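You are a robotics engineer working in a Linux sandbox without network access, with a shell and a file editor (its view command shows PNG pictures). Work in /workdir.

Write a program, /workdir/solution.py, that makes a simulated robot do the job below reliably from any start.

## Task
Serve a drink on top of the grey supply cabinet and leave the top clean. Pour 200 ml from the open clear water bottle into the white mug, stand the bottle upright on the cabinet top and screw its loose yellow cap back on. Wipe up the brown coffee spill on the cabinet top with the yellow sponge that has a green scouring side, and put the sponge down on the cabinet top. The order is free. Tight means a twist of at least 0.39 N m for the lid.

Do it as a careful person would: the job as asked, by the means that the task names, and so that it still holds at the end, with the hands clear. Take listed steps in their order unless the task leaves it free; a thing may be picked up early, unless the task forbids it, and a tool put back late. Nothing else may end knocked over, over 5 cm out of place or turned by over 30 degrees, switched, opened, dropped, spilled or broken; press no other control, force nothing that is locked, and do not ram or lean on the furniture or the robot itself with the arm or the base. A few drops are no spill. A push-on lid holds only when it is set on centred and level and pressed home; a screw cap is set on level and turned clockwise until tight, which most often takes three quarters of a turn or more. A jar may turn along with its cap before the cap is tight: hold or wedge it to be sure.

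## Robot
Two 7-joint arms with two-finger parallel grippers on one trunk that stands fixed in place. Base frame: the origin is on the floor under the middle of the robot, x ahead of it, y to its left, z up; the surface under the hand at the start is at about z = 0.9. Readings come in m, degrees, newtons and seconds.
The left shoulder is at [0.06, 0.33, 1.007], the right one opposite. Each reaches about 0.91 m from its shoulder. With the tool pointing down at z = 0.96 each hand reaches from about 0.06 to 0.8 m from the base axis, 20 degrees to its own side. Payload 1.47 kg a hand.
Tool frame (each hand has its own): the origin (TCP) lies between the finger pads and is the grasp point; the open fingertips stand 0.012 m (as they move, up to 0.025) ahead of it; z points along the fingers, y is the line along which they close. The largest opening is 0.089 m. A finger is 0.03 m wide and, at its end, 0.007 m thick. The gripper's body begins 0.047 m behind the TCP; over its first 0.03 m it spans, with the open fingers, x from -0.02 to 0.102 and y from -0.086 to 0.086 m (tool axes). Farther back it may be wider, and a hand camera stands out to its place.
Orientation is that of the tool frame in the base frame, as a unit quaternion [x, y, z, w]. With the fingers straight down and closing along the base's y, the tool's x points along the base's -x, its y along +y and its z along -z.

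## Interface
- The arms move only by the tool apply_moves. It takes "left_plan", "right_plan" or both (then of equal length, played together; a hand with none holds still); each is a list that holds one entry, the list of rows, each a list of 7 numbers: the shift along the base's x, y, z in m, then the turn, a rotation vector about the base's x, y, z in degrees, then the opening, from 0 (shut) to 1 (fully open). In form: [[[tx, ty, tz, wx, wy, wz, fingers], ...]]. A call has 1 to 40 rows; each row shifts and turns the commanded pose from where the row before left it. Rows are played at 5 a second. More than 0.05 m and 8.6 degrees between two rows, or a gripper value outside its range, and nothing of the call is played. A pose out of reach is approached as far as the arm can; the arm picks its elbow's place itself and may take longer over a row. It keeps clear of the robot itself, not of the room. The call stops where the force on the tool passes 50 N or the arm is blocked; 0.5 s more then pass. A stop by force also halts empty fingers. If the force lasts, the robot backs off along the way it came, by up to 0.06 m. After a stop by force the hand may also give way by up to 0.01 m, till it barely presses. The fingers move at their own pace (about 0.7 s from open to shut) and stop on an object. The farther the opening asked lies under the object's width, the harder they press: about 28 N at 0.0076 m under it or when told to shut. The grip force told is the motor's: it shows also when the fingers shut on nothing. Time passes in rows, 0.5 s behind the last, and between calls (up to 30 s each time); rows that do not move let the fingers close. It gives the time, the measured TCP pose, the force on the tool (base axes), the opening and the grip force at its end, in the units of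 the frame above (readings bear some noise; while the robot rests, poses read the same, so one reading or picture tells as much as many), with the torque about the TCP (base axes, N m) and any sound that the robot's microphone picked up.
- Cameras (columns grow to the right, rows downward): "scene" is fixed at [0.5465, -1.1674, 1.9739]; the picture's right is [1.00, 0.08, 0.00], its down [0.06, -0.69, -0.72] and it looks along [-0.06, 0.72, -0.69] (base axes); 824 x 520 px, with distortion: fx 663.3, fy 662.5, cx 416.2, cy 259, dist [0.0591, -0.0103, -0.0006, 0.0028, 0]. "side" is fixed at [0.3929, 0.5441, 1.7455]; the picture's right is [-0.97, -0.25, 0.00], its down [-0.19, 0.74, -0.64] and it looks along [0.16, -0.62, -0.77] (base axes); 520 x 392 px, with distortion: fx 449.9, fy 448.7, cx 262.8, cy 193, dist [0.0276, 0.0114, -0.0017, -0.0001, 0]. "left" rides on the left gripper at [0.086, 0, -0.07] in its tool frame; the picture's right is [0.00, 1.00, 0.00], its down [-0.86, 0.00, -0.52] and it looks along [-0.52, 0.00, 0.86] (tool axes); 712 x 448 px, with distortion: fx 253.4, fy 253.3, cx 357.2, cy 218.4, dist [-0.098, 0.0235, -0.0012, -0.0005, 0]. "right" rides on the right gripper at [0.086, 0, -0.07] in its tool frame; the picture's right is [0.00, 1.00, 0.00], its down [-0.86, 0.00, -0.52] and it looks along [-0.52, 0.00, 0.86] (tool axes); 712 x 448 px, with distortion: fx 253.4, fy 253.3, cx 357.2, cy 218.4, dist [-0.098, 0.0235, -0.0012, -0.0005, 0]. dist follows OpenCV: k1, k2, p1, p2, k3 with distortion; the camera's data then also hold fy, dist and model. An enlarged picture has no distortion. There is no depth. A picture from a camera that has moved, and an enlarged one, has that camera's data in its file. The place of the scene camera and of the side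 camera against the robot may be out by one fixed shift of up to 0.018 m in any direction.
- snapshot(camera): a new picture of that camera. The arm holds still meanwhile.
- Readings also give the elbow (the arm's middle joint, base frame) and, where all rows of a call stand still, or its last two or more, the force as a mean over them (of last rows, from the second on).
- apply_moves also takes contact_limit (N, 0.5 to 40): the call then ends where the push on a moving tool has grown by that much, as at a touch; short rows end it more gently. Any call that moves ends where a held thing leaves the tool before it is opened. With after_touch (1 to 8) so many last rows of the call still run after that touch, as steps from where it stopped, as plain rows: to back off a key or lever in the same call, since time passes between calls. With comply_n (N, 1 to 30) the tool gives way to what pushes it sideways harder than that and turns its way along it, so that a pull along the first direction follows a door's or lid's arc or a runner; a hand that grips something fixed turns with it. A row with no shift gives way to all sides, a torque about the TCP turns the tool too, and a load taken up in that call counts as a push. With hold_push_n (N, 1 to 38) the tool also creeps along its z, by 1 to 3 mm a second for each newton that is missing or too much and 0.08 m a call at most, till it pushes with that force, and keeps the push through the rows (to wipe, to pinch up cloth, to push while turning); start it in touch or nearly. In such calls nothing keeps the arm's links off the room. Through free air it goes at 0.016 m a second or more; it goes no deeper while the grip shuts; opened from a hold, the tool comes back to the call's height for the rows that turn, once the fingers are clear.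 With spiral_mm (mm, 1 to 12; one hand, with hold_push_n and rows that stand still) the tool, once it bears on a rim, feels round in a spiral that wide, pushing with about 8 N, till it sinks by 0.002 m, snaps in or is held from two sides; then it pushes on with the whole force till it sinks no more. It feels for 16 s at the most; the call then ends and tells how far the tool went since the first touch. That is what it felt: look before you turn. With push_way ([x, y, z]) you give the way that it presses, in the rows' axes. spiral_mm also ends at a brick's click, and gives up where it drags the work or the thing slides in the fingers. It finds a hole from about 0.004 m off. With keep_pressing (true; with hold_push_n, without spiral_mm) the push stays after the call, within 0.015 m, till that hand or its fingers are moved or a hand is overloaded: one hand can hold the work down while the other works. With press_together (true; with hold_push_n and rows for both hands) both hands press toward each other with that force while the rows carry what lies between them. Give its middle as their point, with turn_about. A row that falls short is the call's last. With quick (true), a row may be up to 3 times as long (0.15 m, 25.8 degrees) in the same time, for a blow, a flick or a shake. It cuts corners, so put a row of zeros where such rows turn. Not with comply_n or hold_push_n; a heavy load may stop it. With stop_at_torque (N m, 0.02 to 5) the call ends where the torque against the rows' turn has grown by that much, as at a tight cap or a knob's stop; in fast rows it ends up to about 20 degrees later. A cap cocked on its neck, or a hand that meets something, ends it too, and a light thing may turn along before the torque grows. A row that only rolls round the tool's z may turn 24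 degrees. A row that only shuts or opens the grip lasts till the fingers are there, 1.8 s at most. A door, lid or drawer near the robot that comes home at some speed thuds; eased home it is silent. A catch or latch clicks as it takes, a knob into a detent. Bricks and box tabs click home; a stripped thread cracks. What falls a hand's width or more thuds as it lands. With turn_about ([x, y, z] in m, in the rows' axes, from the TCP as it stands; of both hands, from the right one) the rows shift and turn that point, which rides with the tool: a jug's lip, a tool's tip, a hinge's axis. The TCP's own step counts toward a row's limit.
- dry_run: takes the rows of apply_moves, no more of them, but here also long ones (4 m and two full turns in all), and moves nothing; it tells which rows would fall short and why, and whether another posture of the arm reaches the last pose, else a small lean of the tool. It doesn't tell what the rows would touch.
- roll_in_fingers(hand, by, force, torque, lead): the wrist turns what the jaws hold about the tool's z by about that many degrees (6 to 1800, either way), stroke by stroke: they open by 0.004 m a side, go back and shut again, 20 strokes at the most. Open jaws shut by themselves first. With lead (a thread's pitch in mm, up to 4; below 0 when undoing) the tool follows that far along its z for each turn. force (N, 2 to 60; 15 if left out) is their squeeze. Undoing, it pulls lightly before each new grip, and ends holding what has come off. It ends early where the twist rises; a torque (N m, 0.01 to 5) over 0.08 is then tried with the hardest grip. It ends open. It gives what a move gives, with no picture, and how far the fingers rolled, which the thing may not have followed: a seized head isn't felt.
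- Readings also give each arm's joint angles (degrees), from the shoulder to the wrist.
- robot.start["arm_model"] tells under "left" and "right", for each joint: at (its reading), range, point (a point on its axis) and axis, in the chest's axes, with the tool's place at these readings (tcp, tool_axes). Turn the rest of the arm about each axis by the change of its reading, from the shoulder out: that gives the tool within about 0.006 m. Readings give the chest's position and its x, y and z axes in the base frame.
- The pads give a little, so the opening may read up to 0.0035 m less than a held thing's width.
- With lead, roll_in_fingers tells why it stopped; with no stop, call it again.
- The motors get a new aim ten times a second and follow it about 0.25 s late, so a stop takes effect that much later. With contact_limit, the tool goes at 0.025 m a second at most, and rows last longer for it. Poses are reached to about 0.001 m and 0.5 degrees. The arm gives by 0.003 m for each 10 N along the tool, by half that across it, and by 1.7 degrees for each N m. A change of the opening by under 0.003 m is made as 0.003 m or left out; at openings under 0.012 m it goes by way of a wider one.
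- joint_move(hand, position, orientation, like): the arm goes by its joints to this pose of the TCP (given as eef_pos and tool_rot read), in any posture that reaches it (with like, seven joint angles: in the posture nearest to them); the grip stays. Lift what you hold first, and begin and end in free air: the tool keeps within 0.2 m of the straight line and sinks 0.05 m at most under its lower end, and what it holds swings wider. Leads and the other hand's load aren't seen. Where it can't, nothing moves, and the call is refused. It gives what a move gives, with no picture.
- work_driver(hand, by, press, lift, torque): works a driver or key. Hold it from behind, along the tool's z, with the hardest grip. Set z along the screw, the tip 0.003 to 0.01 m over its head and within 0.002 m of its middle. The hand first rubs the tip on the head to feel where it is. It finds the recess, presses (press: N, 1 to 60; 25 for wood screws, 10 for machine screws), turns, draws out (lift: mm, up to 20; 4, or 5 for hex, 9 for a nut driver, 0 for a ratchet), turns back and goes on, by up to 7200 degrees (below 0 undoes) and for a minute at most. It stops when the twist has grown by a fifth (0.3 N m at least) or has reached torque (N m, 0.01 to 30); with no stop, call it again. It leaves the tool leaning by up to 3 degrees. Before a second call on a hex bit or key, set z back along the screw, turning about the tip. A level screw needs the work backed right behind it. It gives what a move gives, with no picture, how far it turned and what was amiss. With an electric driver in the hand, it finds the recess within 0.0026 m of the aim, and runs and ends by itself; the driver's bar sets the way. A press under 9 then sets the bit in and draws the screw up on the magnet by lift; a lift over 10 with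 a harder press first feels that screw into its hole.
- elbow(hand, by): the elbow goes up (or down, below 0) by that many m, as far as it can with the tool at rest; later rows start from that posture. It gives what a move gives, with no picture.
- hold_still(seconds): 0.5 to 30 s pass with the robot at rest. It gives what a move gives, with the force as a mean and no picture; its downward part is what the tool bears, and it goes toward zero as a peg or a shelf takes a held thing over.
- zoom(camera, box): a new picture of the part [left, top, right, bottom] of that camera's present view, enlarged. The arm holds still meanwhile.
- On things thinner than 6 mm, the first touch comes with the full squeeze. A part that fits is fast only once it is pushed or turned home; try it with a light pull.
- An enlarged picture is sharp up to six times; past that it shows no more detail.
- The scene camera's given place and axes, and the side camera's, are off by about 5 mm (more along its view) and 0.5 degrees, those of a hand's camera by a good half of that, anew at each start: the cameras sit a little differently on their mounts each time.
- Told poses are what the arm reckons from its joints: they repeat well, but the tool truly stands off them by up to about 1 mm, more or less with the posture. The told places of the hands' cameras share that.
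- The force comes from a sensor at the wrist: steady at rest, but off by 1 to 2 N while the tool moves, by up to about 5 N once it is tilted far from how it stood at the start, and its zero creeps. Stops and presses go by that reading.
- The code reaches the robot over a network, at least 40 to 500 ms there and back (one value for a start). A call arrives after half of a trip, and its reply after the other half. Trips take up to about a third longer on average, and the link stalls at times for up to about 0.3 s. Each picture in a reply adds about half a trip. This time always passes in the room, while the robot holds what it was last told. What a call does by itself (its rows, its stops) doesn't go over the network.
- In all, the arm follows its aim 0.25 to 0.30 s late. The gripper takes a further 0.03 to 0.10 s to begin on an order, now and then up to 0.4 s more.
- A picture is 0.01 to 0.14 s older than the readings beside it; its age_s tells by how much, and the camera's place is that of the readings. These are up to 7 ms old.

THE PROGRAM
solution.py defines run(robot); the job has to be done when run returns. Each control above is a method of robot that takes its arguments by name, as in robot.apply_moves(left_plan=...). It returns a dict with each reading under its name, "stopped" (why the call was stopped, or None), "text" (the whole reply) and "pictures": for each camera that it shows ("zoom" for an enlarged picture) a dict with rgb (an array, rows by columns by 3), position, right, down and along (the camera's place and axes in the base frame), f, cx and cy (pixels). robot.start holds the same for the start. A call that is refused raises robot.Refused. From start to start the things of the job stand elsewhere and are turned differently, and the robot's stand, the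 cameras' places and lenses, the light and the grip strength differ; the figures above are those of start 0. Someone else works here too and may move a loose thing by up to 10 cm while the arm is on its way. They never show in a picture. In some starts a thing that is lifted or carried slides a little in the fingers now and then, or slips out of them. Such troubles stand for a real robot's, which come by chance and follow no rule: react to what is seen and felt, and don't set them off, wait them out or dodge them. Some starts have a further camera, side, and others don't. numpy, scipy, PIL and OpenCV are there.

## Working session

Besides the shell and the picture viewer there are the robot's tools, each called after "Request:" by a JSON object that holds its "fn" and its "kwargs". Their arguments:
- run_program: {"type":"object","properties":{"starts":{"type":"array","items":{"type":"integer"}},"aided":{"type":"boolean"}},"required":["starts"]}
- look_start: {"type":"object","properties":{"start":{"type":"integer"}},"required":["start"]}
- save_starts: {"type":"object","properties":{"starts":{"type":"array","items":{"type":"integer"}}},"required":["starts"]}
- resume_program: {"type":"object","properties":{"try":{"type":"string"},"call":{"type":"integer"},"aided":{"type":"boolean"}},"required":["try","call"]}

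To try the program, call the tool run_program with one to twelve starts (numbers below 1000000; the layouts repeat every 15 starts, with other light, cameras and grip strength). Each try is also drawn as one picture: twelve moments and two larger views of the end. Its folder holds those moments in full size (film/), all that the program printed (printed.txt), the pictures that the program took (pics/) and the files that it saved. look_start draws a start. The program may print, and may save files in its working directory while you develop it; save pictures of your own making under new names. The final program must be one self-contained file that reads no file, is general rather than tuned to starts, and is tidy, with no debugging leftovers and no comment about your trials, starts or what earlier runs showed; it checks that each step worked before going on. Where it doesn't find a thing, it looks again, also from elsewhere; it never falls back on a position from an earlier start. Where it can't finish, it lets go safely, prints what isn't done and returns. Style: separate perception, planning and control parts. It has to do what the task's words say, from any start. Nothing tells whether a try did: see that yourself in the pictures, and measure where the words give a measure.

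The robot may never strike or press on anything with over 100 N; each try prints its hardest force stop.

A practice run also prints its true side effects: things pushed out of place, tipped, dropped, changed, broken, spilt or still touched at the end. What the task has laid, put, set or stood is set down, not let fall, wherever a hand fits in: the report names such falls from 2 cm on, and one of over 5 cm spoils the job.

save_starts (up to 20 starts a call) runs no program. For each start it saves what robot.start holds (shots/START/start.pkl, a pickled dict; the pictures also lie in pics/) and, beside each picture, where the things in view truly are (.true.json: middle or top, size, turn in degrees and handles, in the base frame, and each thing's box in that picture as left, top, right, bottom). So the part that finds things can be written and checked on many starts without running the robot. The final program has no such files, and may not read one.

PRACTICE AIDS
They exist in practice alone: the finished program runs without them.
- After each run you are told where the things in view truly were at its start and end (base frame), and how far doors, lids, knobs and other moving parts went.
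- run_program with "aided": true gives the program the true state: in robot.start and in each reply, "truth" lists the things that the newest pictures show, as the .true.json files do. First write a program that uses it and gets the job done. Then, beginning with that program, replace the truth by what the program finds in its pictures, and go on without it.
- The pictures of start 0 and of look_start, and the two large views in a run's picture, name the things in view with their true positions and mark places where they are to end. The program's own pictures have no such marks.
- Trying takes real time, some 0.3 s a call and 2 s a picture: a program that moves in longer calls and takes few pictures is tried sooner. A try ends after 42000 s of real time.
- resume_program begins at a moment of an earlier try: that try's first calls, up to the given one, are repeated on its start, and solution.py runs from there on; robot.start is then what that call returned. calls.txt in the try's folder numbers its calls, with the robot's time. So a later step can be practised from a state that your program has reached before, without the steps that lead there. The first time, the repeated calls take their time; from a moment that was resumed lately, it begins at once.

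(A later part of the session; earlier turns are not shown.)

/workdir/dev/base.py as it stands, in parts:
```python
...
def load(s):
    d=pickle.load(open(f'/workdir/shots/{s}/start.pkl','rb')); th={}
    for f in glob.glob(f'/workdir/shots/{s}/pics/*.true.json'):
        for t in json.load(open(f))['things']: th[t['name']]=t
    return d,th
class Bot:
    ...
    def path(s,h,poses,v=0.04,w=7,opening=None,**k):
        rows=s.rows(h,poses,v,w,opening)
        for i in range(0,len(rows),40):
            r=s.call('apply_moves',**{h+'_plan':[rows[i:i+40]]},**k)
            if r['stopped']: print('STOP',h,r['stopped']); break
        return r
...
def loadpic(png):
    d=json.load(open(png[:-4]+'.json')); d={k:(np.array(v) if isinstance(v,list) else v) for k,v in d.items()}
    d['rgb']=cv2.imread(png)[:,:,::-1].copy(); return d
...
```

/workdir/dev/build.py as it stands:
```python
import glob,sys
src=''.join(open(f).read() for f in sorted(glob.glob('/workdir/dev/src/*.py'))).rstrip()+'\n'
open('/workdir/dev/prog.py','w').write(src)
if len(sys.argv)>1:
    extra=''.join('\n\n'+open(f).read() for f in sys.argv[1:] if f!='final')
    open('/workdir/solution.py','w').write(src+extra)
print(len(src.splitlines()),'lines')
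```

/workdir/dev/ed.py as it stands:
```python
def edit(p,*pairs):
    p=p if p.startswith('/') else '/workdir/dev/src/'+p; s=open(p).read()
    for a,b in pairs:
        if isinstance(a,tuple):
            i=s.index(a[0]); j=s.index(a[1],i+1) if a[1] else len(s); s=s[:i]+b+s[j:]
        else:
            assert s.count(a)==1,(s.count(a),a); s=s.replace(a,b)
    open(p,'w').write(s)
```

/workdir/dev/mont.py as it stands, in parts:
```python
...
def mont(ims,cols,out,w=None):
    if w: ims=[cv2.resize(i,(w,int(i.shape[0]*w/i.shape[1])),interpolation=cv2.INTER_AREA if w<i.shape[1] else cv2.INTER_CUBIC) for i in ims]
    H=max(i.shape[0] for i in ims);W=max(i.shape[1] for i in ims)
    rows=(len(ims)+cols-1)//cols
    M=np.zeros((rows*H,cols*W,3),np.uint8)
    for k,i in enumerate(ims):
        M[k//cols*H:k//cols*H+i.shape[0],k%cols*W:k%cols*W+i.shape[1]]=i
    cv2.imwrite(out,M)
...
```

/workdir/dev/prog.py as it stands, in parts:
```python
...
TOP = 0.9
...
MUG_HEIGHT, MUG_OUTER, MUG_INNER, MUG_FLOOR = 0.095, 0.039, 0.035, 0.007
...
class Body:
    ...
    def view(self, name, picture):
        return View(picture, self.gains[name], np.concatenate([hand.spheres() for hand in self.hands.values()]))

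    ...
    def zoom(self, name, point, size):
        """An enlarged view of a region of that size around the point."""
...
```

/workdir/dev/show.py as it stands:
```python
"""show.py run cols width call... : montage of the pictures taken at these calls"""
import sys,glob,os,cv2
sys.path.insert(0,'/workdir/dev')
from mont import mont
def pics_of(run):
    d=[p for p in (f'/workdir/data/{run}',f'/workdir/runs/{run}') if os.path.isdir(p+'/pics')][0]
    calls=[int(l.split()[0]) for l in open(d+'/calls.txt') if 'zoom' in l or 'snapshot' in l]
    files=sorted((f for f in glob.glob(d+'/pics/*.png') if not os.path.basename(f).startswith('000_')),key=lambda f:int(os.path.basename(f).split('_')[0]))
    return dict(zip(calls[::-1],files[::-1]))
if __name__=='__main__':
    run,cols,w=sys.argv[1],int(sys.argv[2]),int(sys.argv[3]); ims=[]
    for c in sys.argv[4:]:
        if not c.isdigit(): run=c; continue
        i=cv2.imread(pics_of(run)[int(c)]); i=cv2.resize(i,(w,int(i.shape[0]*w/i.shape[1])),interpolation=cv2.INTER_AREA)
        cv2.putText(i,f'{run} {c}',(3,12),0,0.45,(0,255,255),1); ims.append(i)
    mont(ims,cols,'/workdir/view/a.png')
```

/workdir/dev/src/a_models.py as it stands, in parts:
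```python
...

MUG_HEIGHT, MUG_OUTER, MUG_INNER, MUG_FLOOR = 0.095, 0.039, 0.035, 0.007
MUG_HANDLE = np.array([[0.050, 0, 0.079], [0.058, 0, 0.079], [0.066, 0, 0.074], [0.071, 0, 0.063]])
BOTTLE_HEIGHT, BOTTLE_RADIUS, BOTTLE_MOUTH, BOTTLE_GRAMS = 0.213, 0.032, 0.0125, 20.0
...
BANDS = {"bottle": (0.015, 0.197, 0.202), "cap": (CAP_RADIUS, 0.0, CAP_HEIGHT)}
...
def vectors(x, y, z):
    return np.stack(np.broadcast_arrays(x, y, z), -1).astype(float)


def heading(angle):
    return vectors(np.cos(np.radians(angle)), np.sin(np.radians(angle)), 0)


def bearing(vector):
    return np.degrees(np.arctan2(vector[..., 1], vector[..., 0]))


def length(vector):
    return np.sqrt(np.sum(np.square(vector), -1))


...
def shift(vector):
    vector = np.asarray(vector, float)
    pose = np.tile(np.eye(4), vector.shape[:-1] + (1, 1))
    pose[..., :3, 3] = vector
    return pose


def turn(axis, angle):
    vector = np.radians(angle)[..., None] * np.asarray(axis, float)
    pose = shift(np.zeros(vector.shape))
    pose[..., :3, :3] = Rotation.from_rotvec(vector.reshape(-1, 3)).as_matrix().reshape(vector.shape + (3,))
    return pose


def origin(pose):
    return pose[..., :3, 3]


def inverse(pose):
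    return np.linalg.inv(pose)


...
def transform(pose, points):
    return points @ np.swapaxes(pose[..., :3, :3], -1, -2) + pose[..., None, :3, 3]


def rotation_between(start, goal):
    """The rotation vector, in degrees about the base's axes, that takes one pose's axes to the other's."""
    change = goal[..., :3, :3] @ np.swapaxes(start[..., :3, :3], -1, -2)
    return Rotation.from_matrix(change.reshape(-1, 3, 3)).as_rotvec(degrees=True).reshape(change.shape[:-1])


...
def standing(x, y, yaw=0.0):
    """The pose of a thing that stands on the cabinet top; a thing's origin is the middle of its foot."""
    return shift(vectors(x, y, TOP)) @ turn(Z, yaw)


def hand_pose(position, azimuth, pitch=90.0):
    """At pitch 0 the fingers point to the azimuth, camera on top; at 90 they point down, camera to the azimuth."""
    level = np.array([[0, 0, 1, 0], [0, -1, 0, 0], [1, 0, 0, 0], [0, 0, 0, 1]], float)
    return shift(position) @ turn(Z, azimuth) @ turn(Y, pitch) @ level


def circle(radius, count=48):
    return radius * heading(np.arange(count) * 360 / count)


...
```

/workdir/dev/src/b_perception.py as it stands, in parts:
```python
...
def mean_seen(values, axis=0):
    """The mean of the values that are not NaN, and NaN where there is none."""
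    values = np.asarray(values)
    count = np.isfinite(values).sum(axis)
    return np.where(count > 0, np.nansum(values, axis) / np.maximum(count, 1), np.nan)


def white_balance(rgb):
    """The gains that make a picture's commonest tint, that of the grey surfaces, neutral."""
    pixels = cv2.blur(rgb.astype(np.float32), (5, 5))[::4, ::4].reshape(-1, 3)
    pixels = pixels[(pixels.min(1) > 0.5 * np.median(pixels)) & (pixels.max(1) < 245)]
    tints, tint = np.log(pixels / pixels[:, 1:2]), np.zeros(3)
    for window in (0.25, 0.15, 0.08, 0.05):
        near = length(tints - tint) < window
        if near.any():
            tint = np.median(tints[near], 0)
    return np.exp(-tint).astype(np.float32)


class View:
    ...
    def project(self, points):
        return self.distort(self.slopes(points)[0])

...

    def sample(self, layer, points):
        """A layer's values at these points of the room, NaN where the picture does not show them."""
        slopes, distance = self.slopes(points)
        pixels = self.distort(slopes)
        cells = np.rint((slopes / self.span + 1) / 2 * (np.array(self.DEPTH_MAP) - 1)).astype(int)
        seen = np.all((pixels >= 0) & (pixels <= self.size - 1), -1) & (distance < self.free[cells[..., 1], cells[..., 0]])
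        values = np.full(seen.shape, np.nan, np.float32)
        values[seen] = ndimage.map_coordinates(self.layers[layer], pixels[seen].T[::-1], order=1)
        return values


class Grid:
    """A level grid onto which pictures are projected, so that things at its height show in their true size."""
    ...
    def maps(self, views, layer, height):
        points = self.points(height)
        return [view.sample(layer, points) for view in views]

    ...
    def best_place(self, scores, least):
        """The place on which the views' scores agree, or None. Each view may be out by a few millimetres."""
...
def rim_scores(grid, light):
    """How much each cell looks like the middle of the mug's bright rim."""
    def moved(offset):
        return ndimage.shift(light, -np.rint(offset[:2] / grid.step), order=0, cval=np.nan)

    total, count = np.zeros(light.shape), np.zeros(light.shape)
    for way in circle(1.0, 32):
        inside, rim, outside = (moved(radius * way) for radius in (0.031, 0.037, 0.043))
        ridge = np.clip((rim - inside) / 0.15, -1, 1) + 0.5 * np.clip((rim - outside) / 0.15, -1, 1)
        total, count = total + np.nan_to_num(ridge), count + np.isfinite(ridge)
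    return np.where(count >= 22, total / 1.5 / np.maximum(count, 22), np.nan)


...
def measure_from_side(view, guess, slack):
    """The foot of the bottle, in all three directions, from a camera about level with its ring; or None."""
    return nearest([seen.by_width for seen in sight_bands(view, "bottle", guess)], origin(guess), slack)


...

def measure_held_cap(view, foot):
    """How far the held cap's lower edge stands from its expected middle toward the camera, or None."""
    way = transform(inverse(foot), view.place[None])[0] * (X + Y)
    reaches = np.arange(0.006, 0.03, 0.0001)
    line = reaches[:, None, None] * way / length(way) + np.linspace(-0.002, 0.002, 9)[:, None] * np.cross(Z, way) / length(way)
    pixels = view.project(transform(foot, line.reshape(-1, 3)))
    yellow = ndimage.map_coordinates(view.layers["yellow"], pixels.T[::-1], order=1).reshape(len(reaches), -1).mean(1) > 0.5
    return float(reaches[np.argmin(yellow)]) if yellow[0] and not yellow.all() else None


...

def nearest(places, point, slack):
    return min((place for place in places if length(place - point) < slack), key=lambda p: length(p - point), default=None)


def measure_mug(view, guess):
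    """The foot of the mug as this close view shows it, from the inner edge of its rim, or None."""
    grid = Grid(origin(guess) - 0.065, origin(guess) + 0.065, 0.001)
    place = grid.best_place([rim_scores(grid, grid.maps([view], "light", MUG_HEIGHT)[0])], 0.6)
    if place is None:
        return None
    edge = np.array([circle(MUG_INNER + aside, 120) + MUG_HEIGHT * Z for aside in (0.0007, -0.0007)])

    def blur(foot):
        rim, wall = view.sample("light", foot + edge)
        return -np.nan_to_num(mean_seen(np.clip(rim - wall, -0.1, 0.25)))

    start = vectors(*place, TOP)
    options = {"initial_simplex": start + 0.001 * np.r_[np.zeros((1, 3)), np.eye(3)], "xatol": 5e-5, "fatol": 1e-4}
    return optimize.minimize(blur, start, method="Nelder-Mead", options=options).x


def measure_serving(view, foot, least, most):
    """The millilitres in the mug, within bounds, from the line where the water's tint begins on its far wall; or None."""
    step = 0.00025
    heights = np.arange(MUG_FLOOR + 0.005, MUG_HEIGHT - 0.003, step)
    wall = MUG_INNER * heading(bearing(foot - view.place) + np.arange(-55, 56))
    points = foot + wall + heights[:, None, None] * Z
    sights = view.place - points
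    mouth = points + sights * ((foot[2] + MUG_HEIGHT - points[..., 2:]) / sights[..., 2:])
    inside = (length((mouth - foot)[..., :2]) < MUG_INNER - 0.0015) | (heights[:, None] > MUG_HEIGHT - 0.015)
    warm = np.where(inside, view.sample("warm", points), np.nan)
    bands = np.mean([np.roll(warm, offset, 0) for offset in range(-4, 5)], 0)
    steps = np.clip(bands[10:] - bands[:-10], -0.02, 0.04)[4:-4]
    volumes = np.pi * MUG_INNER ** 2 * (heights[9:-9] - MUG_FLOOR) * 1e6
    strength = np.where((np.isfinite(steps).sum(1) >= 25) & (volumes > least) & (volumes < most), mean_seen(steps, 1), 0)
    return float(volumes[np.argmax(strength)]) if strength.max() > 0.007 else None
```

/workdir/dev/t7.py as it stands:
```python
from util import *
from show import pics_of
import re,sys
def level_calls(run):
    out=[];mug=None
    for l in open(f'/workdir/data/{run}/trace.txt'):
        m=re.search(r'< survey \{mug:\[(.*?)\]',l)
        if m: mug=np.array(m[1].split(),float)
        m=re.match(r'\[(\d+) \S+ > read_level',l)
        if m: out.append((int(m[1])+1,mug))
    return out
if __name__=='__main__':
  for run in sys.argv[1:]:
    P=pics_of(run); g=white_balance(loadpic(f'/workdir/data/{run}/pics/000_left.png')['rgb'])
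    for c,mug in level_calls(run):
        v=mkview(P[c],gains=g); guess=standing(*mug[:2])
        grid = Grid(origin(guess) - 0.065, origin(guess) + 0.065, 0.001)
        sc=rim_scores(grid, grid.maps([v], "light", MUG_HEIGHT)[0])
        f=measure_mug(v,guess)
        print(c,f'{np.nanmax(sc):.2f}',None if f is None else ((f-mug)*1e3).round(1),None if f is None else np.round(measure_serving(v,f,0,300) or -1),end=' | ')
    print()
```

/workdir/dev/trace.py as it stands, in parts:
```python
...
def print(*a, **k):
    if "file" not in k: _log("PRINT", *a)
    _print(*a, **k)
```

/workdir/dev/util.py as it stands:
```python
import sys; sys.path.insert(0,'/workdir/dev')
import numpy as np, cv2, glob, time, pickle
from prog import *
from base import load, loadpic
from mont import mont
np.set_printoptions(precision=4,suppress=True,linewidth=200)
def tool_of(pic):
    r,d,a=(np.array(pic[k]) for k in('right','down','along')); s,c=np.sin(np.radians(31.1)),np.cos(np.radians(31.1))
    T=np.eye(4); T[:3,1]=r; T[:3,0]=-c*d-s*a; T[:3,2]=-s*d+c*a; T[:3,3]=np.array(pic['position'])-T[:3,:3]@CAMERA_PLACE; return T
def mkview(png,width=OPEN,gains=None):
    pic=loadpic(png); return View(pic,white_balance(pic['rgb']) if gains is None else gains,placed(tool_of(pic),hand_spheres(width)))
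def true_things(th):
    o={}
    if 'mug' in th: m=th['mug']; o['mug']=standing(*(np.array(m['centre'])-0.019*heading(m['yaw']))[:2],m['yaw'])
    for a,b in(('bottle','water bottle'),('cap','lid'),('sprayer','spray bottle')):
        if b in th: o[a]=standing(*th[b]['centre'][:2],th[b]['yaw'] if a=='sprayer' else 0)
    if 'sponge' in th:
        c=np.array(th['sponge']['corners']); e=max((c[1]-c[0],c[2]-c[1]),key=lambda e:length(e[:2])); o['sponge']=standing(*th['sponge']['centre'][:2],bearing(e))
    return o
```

```bash
cd /workdir && python - <<'E'
import sys; sys.path.insert(0,'dev')
from ed import edit
edit('b_perception.py',
 (('def measure_mug(view, guess):','def measure_serving'),'''def measure_mug(view, guess):
    """The foot of the mug as this close view shows it, from the outline of its rounded rim, or None."""
    grid = Grid(origin(guess) - 0.065, origin(guess) + 0.065, 0.001)
    place = grid.best_place([rim_scores(grid, grid.maps([view], "light", MUG_HEIGHT)[0])], 0.6)
    if place is None:
        return None
    foot, bead = vectors(*place, TOP), (MUG_OUTER - MUG_INNER) / 2
    angles, sides = np.r_[-95:96:2.5, 100:261:2.5], np.r_[[1] * 77, [-1] * 65]
    ways = heading(bearing(foot - view.place) + angles)
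    core = (MUG_OUTER - bead) * ways + (MUG_HEIGHT - bead) * Z
    normals = np.cross(np.cross(Z, ways), view.place - foot - core)
    normals *= (sides / length(normals))[:, None]

    def contrast(foot, blur):
        rim, beyond = (view.sample("light", foot + core + (bead + aside) * normals) for aside in (-blur, blur))
        return np.nansum(np.clip(rim - beyond, -0.1, 0.5))

    for blur in (0.0016, 0.0008, 0.0004):
        foot = climb(functools.partial(contrast, blur=blur), foot, [2 * blur] * 3)
    return foot


'''),
 ('''def white_balance(rgb):''','''def climb(score, start, steps):
    """The values near the start at which the score is highest."""
    options = {"initial_simplex": np.r_[np.zeros((1, len(start))), np.eye(len(start))], "xatol": 0.05, "fatol": np.inf}
    best = optimize.minimize(lambda units: -score(start + units * steps), 0 * start, method="Nelder-Mead", options=options)
    return start + best.x * steps


def white_balance(rgb):'''))
E
python dev/build.py; cd dev; time python t7.py 021_start0 021_start2; cat > t8.py <<'E'
from t7 import *
ims=[]
for run,c in (('021_start0',198),('021_start2',343)):
    P=pics_of(run); g=white_balance(loadpic(f'/workdir/data/{run}/pics/000_left.png')['rgb']); mug=dict(level_calls(run))[c]
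    v=mkview(P[c],gains=g); f=measure_mug(v,standing(*mug[:2])); im=cv2.imread(P[c]); im=cv2.convertScaleAbs(im,alpha=1.6)
    lv=measure_serving(v,f,0,300) or 50
    for r,h in ((.037,.095),(.035,lv*1e-6/np.pi/.035**2+.007)):
        for p in v.project(f+circle(r,24)+h*Z): cv2.circle(im,tuple(int(round(x)) for x in p),1,(0,0,255),-1)
    ims.append(im)
mont(ims,2,'/workdir/view/a.png')
E
python t8.py
```

```text
1646 lines
89 0.98 [ 7.7  8.6 12.4] -1 | 93 0.95 [ 8.1  8.9 13.1] -1 | 96 0.83 [ 7.9  9.1 13.6] -1 | 99 0.83 [ 7.9  8.9 13. ] 46.0 | 102 0.85 [ 7.9  9.4 13.7] 75.0 | 105 0.81 [ 7.9  9.2 13.3] 103.0 | 108 0.87 [ 8.   9.1 13.3] 125.0 | 111 0.84 [ 7.9  9.3 13.5] 145.0 | 114 0.86 [ 8.   9.2 13.4] 164.0 | 117 0.82 [ 7.8  9.1 13.4] 177.0 | 120 0.91 [ 8.   8.6 13.1] 181.0 | 173 0.95 [ 5.5  8.7 11.1] 176.0 | 177 0.84 [ 5.4  8.8 11.4] 175.0 | 180 0.92 [ 5.5  8.8 11.2] 176.0 | 183 0.89 [ 5.5  8.8 11.3] 175.0 | 186 0.90 [ 5.5  8.  10.5] 175.0 | 189 0.91 [ 5.4  9.1 11.7] 175.0 | 192 0.92 [ 5.5  8.9 11.4] 175.0 | 195 0.90 [ 5.4  8.9 11.4] 175.0 | 198 0.86 [ 5.4  9.2 11.9] 174.0 | 201 0.87 [ 5.4  9.1 11.6] 182.0 | 204 0.90 [ 5.4  9.  11.6] 183.0 | 233 0.94 [-0.7  7.1 11.7] 174.0 | 272 0.93 [ 5.1  9.  10.8] 176.0 | 276 0.85 [ 5.1  9.6 11.4] 176.0 | 279 0.85 [ 5.1  9.4 11.2] 176.0 | 282 0.84 [ 5.1  9.6 11.5] 176.0 | 285 0.87 [ 5.1  9.5 11.2] 176.0 | 288 0.86 [ 5.   9.6 11.7] 175.0 | 291 0.86 [ 5.1  9.6 11.6] 176.0 | 294 0.90 [ 5.1  9.6 11.5] 176.0 | 297 0.88 [ 5.1  9.6 11.6] 176.0 | 300 0.85 [ 5.1  9.4 11.4] 184.0 | 303 0.85 [ 5.1  9.6 11.6] 185.0 | 307 0.90 [ 5.1  8.6 10.6] 185.0 | 310 0.84 [ 5.2 10.  12.1] 185.0 | 314 0.86 [ 5.1  9.6 11.7] 178.0 | 317 0.86 [ 5.1  9.5 11.5] 178.0 | 320 0.86 [ 5.1  9.6 11.7] 178.0 | 323 0.85 [ 5.1  9.5 11.5] 187.0 | 351 0.93 [-3.   6.5 10.4] 180.0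 | 
72 1.00 [-1.8 11.1 11.1] -1 | 131 0.99 [-1.4 11.6 10.1] -1 | 188 1.00 [-3.4  8.3  9.7] -1 | 276 0.99 [-1.8 12.8 11.2] -1 | 333 0.99 [-1.6 13.  11.2] -1 | 337 0.99 [-1.6 12.8 11.1] -1 | 340 0.98 [-1.6 13.  11.2] -1 | 343 0.98 [-1.4 12.6 11.2] -1 | 346 0.96 [-1.5 12.3 10.6] -1 | 
real	0m6.596s
user	0m6.691s
sys	0m0.092s
```

View /workdir/view/a.png

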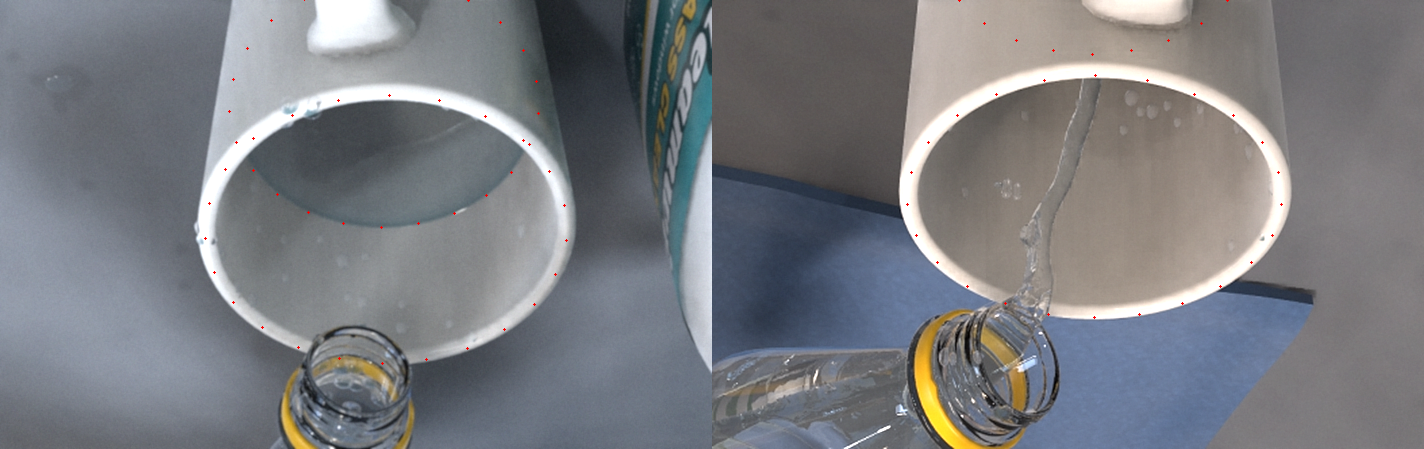

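```bash
cd /workdir && grep -h -o '"name": "mug"[^}]*' shots/{0,1,2}/pics/*scene.true.json | cut -c1-260; python - <<'E'
import json,glob
for s in (0,1,2,7):
    j=json.load(open(glob.glob(f'/workdir/shots/{s}/pics/*scene.true.json')[0])); j=j if isinstance(j,list) else j.get('things',j)
    print([t for t in j if t['name']=='mug'])
E
cd dev; cat > t9.py <<'E'
from t7 import *
import prog
# height of the fitted foot in survey pictures
import json
hs=[]
for L in range(15):
    j=json.load(open(glob.glob(f'/workdir/shots/{L}/pics/*scene.true.json')[0])); j=j if isinstance(j,list) else j.get('things',j)
    mug=true_things({t['name']:t for t in j if t['name']=='mug'})['mug']
    for p in sorted(glob.glob(f'/workdir/data/survey/{L}/*.png')):
        if 'left' not in p and 'right' not in p: continue
        v=mkview(p); f=measure_mug(v,mug)
        if f is not None: hs.append((v.place[2]-.995)/(v.place[2]-f[2]-.095))
print(len(hs),np.percentile(hs,[10,50,90]))
run='021_start0';P=pics_of(run); g=white_balance(loadpic(f'/workdir/data/{run}/pics/000_left.png')['rgb']); ims=[]
for c in (297,303,310,314,323,351):
    mug=dict(level_calls(run))[c]; v=mkview(P[c],gains=g); f=measure_mug(v,standing(*mug[:2]))
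    pts=f+MUG_INNER*heading(bearing(f-v.place)+np.arange(-75,75,.3))+np.arange(.066,.04,-.0002)[:,None,None]*Z
    px=v.project(pts).astype(np.float32); im=cv2.remap(cv2.imread(P[c]),px[...,0],px[...,1],cv2.INTER_LINEAR); ims.append(cv2.convertScaleAbs(im,alpha=2.6,beta=-100))
mont(ims,3,'/workdir/view/a.png')
E
python t9.py
```

```text
"name": "mug", "centre": [0.527, 0.111, 0.947], "size": [0.116, 0.078, 0.095], "yaw": 98.0, "tilt": 0, "foot_top_z": [0.9, 0.995], "handles": [[0.52, 0.164, 0.955]], "box": [440, 182, 475, 233]
"name": "mug", "centre": [0.501, 0.105, 0.947], "size": [0.116, 0.078, 0.095], "yaw": 88.0, "tilt": 0, "foot_top_z": [0.9, 0.995], "handles": [[0.503, 0.158, 0.955]], "box": [431, 193, 461, 236]
"name": "mug", "centre": [0.576, -0.058, 0.947], "size": [0.116, 0.078, 0.095], "yaw": 93.0, "tilt": 0, "foot_top_z": [0.9, 0.995], "handles": [[0.573, -0.004, 0.955]], "box": [447, 213, 484, 269]
[{'name': 'mug', 'centre': [0.527, 0.111, 0.947], 'size': [0.116, 0.078, 0.095], 'yaw': 98.0, 'tilt': 0, 'foot_top_z': [0.9, 0.995], 'handles': [[0.52, 0.164, 0.955]], 'box': [440, 182, 475, 233]}]
[{'name': 'mug', 'centre': [0.501, 0.105, 0.947], 'size': [0.116, 0.078, 0.095], 'yaw': 88.0, 'tilt': 0, 'foot_top_z': [0.9, 0.995], 'handles': [[0.503, 0.158, 0.955]], 'box': [431, 193, 461, 236]}]
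[{'name': 'mug', 'centre': [0.576, -0.058, 0.947], 'size': [0.116, 0.078, 0.095], 'yaw': 93.0, 'tilt': 0, 'foot_top_z': [0.9, 0.995], 'handles': [[0.573, -0.004, 0.955]], 'box': [447, 213, 484, 269]}]
[{'name': 'mug', 'centre': [0.56, -0.03, 0.947], 'size': [0.116, 0.078, 0.095], 'yaw': -57.0, 'tilt': 0, 'foot_top_z': [0.9, 0.995], 'handles': [[0.589, -0.075, 0.955]], 'box': [312, 299, 374, 383]}]
85 [1.023  1.0364 1.0584]
```

View /workdir/view/a.png

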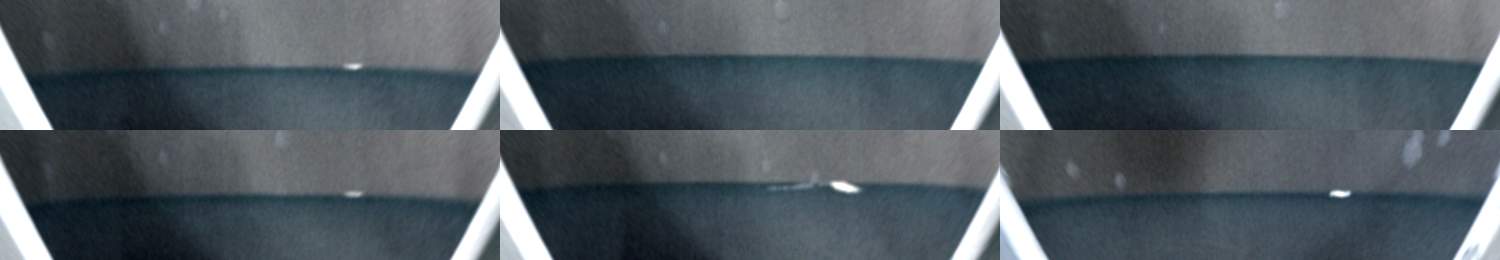

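```bash
cd /workdir && python - <<'E'
import sys; sys.path.insert(0,'dev')
from ed import edit
edit('a_models.py',('MUG_HEIGHT, MUG_OUTER, MUG_INNER, MUG_FLOOR = 0.095, 0.039, 0.035, 0.007','MUG_HEIGHT, MUG_OUTER, MUG_INNER, MUG_FLOOR = 0.095, 0.041, 0.037, 0.007'))
E
python dev/build.py; cd dev; cat > t9.py <<'E'
from t7 import *
def fit(v,f):
    best=[]
    for r in np.arange(.030,.0395,.00025):
        hs=np.arange(.015,.085,.0002); wall=r*heading(bearing(f-v.place)+np.arange(-80,81))
        pts=f+wall+hs[:,None,None]*Z; s=v.place-pts; mouth=pts+s*((f[2]+.093-pts[...,2:])/s[...,2:])
        w=np.where(length((mouth-f)[...,:2])<.035,v.sample('warm',pts),np.nan)
        st=w[4:]-w[:-4]; sc=np.nansum(st,1); k=np.argmax(sc); best.append((sc[k],r,hs[k+2]))
    return np.round(np.array(max(best))*[1,1e3,1e3],1)
def bead(v,f):
    out=[]
    for a in (-90,90,0,180,45,135):
        w=heading(bearing(f-v.place)+a+np.arange(-8,9)); core=f+.039*w+.093*Z; n=np.cross(np.cross(Z,w),v.place-core); n/=length(n)[:,None]
        o=np.arange(-.005,.005,.0001); p=mean_seen(v.sample('light',core+o[:,None,None]*n),1); d=np.diff(np.exp(p)); out.append((round(o[np.argmax(d)]*1e3,1),round(o[np.argmin(d)]*1e3,1)))
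    return np.array(out).ravel()
for run,cs in (('021_start0',(102,105,108,111,114,186,233,297,351)),):
  P=pics_of(run); g=white_balance(loadpic(f'/workdir/data/{run}/pics/000_left.png')['rgb'])
  for c in cs:
    mug=dict(level_calls(run))[c]; v=mkview(P[c],gains=g); f=measure_mug(v,standing(*mug[:2])); print(c,f[2].round(4),fit(v,f),bead(v,f))
g=white_balance(loadpic(f'/workdir/data/015/pics/000_left.png')['rgb'])
for p in ('015/pics/108','015/pics/113','015/pics/118','016/pics/278','016/pics/514','008/082'):
    v=mkview(f'/workdir/data/{p}_zoom.png',gains=g); f=measure_mug(v,standing(.5005,.0908)); print(p,f[2].round(4),fit(v,f),bead(v,f))
E
python t9.py
```

```text
1646 lines
102 0.8982 [ 0.6 36.5 23.2] [-1.9  1.8 -1.8  1.9 -1.2 -4.4 -1.8  1.3 -1.6  1.7 -1.8  1.6]
105 0.903 [ 0.9 30.  39.2] [-2.2  1.6 -2.8  0.9 -0.9  1.7 -2.2  0.8 -2.4  0.9 -2.5  0.8]
108 0.8982 [ 1.3 35.5 38. ] [-1.9  1.8 -1.8  2.   2.7  2.  -1.9  1.2 -1.7  1.8 -1.8  1.5]
111 0.8985 [ 1.3 34.2 45.2] [-1.9  1.8 -1.9  1.9  4.8 -2.7 -1.9  1.2 -1.6  1.7 -1.8  1.5]
114 0.8984 [ 1.6 35.5 48.4] [-1.9  1.8 -1.8  1.9  4.2 -2.4 -1.9  1.2 -1.6  1.7 -1.9  1.5]
186 0.8989 [ 2.2 35.8 51.4] [-1.9  2.2 -1.8  2.1 -0.1  1.9 -2.3  1.  -1.4  1.9 -2.1  1.3]
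233 0.9004 [ 2.6 35.8 51.6] [-1.7  2.  -1.6  2.2 -1.3  1.8 -2.3  1.3 -1.3  2.1 -2.1  1.5]
297 0.8989 [ 2.2 35.5 51.8] [-1.9  2.1 -1.8  2.1 -1.  -0.2 -2.1  1.  -1.4  1.9 -2.   1.4]
351 0.9007 [ 2.2 35.5 53. ] [-1.7  2.  -1.6  2.3 -0.9  1.7 -2.2  1.2 -1.2  2.1 -2.2  1.3]
015/pics/108 0.9019 [ 1.  32.  39.2] [-2.6  0.9 -3.5  0.   4.7  2.8 -1.6  1.3 -3.8 -0.7 -2.2  1. ]
015/pics/113 0.8926 [ 2.  35.8 52.6] [-1.7  2.  -1.8  2.   2.2  4.  -2.3  0.8 -1.3  2.  -2.2  1.2]
015/pics/118 0.8924 [ 1.8 35.5 57.2] [-1.9  1.9 -0.4  2.1 -2.7  4.  -2.2  0.9 -1.4  2.  -2.   1.4]
016/pics/278 0.8921 [ 1. 30. 29.] [-1.9  1.9 -2.1  1.8  4.1  4.6 -2.2  0.8 -1.2  1.8 -2.2 -1. ]
016/pics/514 0.8943 [ 0.8 30.  28.2] [-1.7  2.2 -2.9  0.9  1.8  1.2 -1.7  1.2 -2.4  0.8 -2.3  1.1]
008/082 0.8943 [ 2.1 36.  64.4] [-1.9  1.8  0.2  1.9  0.   1.8 -2.   1.8 -1.6  2.2 -1.2  3.1]
```

```bash
cd /workdir && dev/keep.sh 022 && python - <<'E'
import sys; sys.path.insert(0,'dev')
from ed import edit
edit('a_models.py',('MUG_HEIGHT, MUG_OUTER, MUG_INNER, MUG_FLOOR = 0.095, 0.041, 0.037, 0.007','''MUG_HEIGHT, MUG_OUTER, MUG_INNER = 0.095, 0.041, 0.037
MUG_PROFILE = ([0.005, 0.095], [0.034, MUG_INNER])'''))
edit('b_perception.py',
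 ('''    for blur in (0.0016, 0.0008, 0.0004):
        foot = climb(functools.partial(contrast, blur=blur), foot, [2 * blur] * 3)
''','''    steps = np.array([X, Y, (view.place - foot - MUG_HEIGHT * Z) / MUG_OUTER])
    for blur in (0.0016, 0.0008, 0.0004):
        foot = climb(functools.partial(contrast, blur=blur), foot, blur * steps)
'''),
 ('''    """The values near the start at which the score is highest."""''','''    """The values near the start at which the score is highest; the rows of steps are the first ones to try."""'''),
 ('start + units * steps','start + units @ steps'),('start + best.x * steps','start + best.x @ steps'),
 ('for radius in (0.031, 0.037, 0.043)','for radius in (0.033, 0.039, 0.045)'),
 (('    step = 0.00025\n','    sights = view.place'),'''    step = 0.00025
    heights = np.arange(MUG_PROFILE[0][0], MUG_HEIGHT - 0.003, step)
    radii = np.interp(heights, *MUG_PROFILE)
    points = foot + radii[:, None, None] * heading(bearing(foot - view.place) + np.arange(-55, 56)) + heights[:, None, None] * Z
'''),
 ('''    volumes = np.pi * MUG_INNER ** 2 * (heights[9:-9] - MUG_FLOOR) * 1e6
''','''    volumes = np.cumsum(np.pi * radii ** 2 * step * 1e6)[8:-10]
'''),
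 ('''    def sample(self, layer, points):''','''    def shade(self, layer, points):
        """A layer's values along the lines of sight to these points of the room."""
        return ndimage.map_coordinates(self.layers[layer], np.moveaxis(self.project(points), -1, 0)[::-1], order=1)

    def sample(self, layer, points):'''),
 (('def measure_held_cap','def nearest'),'''def pivoted(bottle, slip):
    """The bottle's pose after its ring has shifted by slip[:3] in its own axes and it has turned by slip[3] about y."""
    ring = np.mean(BANDS["bottle"][1:]) * Z
    return bottle @ shift(ring + slip[:3]) @ turn(Y, slip[3]) @ shift(-ring)


def measure_held_bottle(view, guess):
    """The pose of the bottle between the fingers, which squeeze it along its y, from the near half of its ring."""
    foot = measure_from_side(view, guess, 0.05)
    if foot is None:
        return None
    radius, low, high = BANDS["bottle"]
    oval = radius * np.array([1, 0.92, 1])
    arc, flanks = oval * heading(np.arange(115, 246, 5)), oval * heading(np.repeat([100, 260], 9))
    edge = np.r_[arc + low * Z, arc + high * Z, flanks + np.tile(np.linspace(low + 0.001, high - 0.001, 9), 2)[:, None] * Z]
    outward = np.r_[[-Z] * len(arc), [Z] * len(arc), flanks / radius]

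    def contrast(slip, blur):
        inside, outside = view.shade("yellow", transform(pivoted(guess, slip), edge + [[[-blur]], [[blur]]] * outward))
        return np.mean(inside - outside)

    slip = np.r_[transform(inverse(guess), foot[None])[0], 0]
    for blur in (0.002, 0.001, 0.0005):
        slip = climb(functools.partial(contrast, blur=blur), slip, blur * np.diag([3, 1, 1, 5000]))
    return pivoted(guess, slip) if contrast(slip, 0.001) > 0.55 else None


def measure_held_cap(view, foot):
    """How far the held cap's lower edge stands from its expected middle toward the camera, or None."""
    way = heading(bearing(transform(inverse(foot), view.place[None])[0]))
    reaches = np.arange(0.006, 0.03, 0.0001)
    line = reaches[:, None, None] * way + np.linspace(-0.002, 0.002, 9)[:, None] * np.cross(Z, way)
    yellow = view.shade("yellow", transform(foot, line)).mean(1) > 0.5
    return float(reaches[np.argmin(yellow)]) if yellow[0] and not yellow.all() else None


def measure_cap_gap(view, bottle):
    """The gap between the ring of the held bottle and the cap over it, at its widest; None if no cap shows."""
    heights = np.arange(np.mean(BANDS["bottle"][1:]), BOTTLE_HEIGHT - 0.001, 0.0001)
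    gaps = []
    for middle in (140, 180, 220):
        points = BANDS["bottle"][0] * heading(middle + np.arange(-15, 16, 3)) + heights[:, None, None] * Z
        yellow = view.shade("yellow", transform(bottle, points)).mean(1) > 0.6
        bands = ndimage.find_objects(ndimage.label(ndimage.binary_opening(yellow, iterations=6))[0])
        if len(bands) < 2:
            return None
        gaps.append(heights[bands[-1][0].start] - heights[bands[0][0].stop])
    return float(max(gaps))


'''))
E
python dev/build.py; cd dev; python t7.py 021_start0 | cut -c1-900; cat > t10.py <<'E'
from util import *
from show import pics_of
g=white_balance(loadpic('/workdir/data/021_start2/pics/000_right.png')['rgb'])
def grip(pitch=0,h=.114): return inverse(hand_pose([0,0,h],0,pitch))
def show(p,G=grip(),g=g):
    v=mkview(p,gains=g); T=tool_of(loadpic(p)); t=time.time(); b=measure_held_bottle(v,T@G)
    if b is None: return None
    d=inverse(T@G)@b; return ((transform(d,np.array([[0,0,.114]]))[0]-[0,0,.114])*1e3).round(1),round(rotation_between(np.eye(4),d)[1],1),round(time.time()-t,2),measure_cap_gap(v,b)
for p in sorted(glob.glob('/workdir/data/023_start2/pics/*right.png')): print(p[-13:-10],*show(p),end=' | ')
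print();print(show(glob.glob('/workdir/data/022_start2/pics/*zoom.png')[0]))
P=pics_of('021_start2')
for c in (116,173,189,233,318,334,338,341,536): print(c,show(P[c]))
for c in (57,73): print(c,show(P[c],grip(10,.122)))
P=pics_of('021_start0');g=white_balance(loadpic('/workdir/data/021_start0/pics/000_right.png')['rgb'])
for c in (74,90,94,97,100,103,106,109,450,459,503): print(c,*show(P[c],g=g),end=' | ')
E
python t10.py
```

```text
1646 lines
89 0.98 [ 4.8 -4.  -1.3] -1 | 93 0.95 [ 5.1 -2.6  0.2] -1 | 96 0.83 [ 4.7 -4.1 -1.4] -1 | 99 0.83 [ 4.7 -4.2 -1.8] 32.0 | 102 0.85 [ 4.7 -4.4 -1.8] 67.0 | 105 0.81 [ 6.  -0.5  3. ] 98.0 | 108 0.87 [ 4.8 -4.3 -1.8] 126.0 | 111 0.84 [ 4.7 -4.1 -1.5] 149.0 | 114 0.86 [ 4.8 -4.1 -1.6] 170.0 | 117 0.82 [ 4.7 -4.2 -1.6] 187.0 | 120 0.91 [ 5.  -3.3 -0.5] 191.0 | 173 0.95 [ 5.8 -2.9 -1.4] 185.0 | 177 0.84 [ 5.7 -2.6 -0.9] 184.0 | 180 0.92 [ 5.8 -2.7 -1.2] 185.0 | 183 0.89 [ 5.8 -2.6 -1.1] 185.0 | 186 0.90 [ 5.9 -2.6 -1.1] 185.0 | 189 0.91 [ 5.7 -2.6 -0.9] 185.0 | 192 0.92 [ 5.8 -2.5 -0.7] 184.0 | 195 0.90 [ 5.8 -2.5 -1. ] 185.0 | 198 0.86 [ 5.8 -2.5 -0.9] 184.0 | 201 0.87 [ 5.8 -2.4 -0.8] 194.0 | 204 0.90 [ 5.8 -2.5 -0.9] 194.0 | 233 0.94 [5.  1.8 0.4] 184.0 | 272 0.93 [ 5.4 -2.1 -1.4] 186.0 | 276 0.85 [ 5.4 -2.  -1.2] 186.0 | 279 0.85 [ 5.4 -2.2 -1.5] 186.0 | 282 0.84 [ 5.5 -2.1 -1.1] 186.0 | 2Traceback (most recent call last):
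  File "/workdir/dev/t10.py", line 9, in <module>
    for p in sorted(glob.glob('/workdir/data/023_start2/pics/*right.png')): print(p[-13:-10],*show(p),end=' | ')
                                                                                              ~~~~^^^
  File "/workdir/dev/t10.py", line 6, in show
    v=mkview(p,gains=g); T=tool_of(loadpic(p)); t=time.time(); b=measure_held_bottle(v,T@G)
                                                                 ^^^^^^^^^^^^^^^^^^^
NameError: name 'measure_held_bottle' is not defined. Did you mean: 'measure_held_cap'?
```

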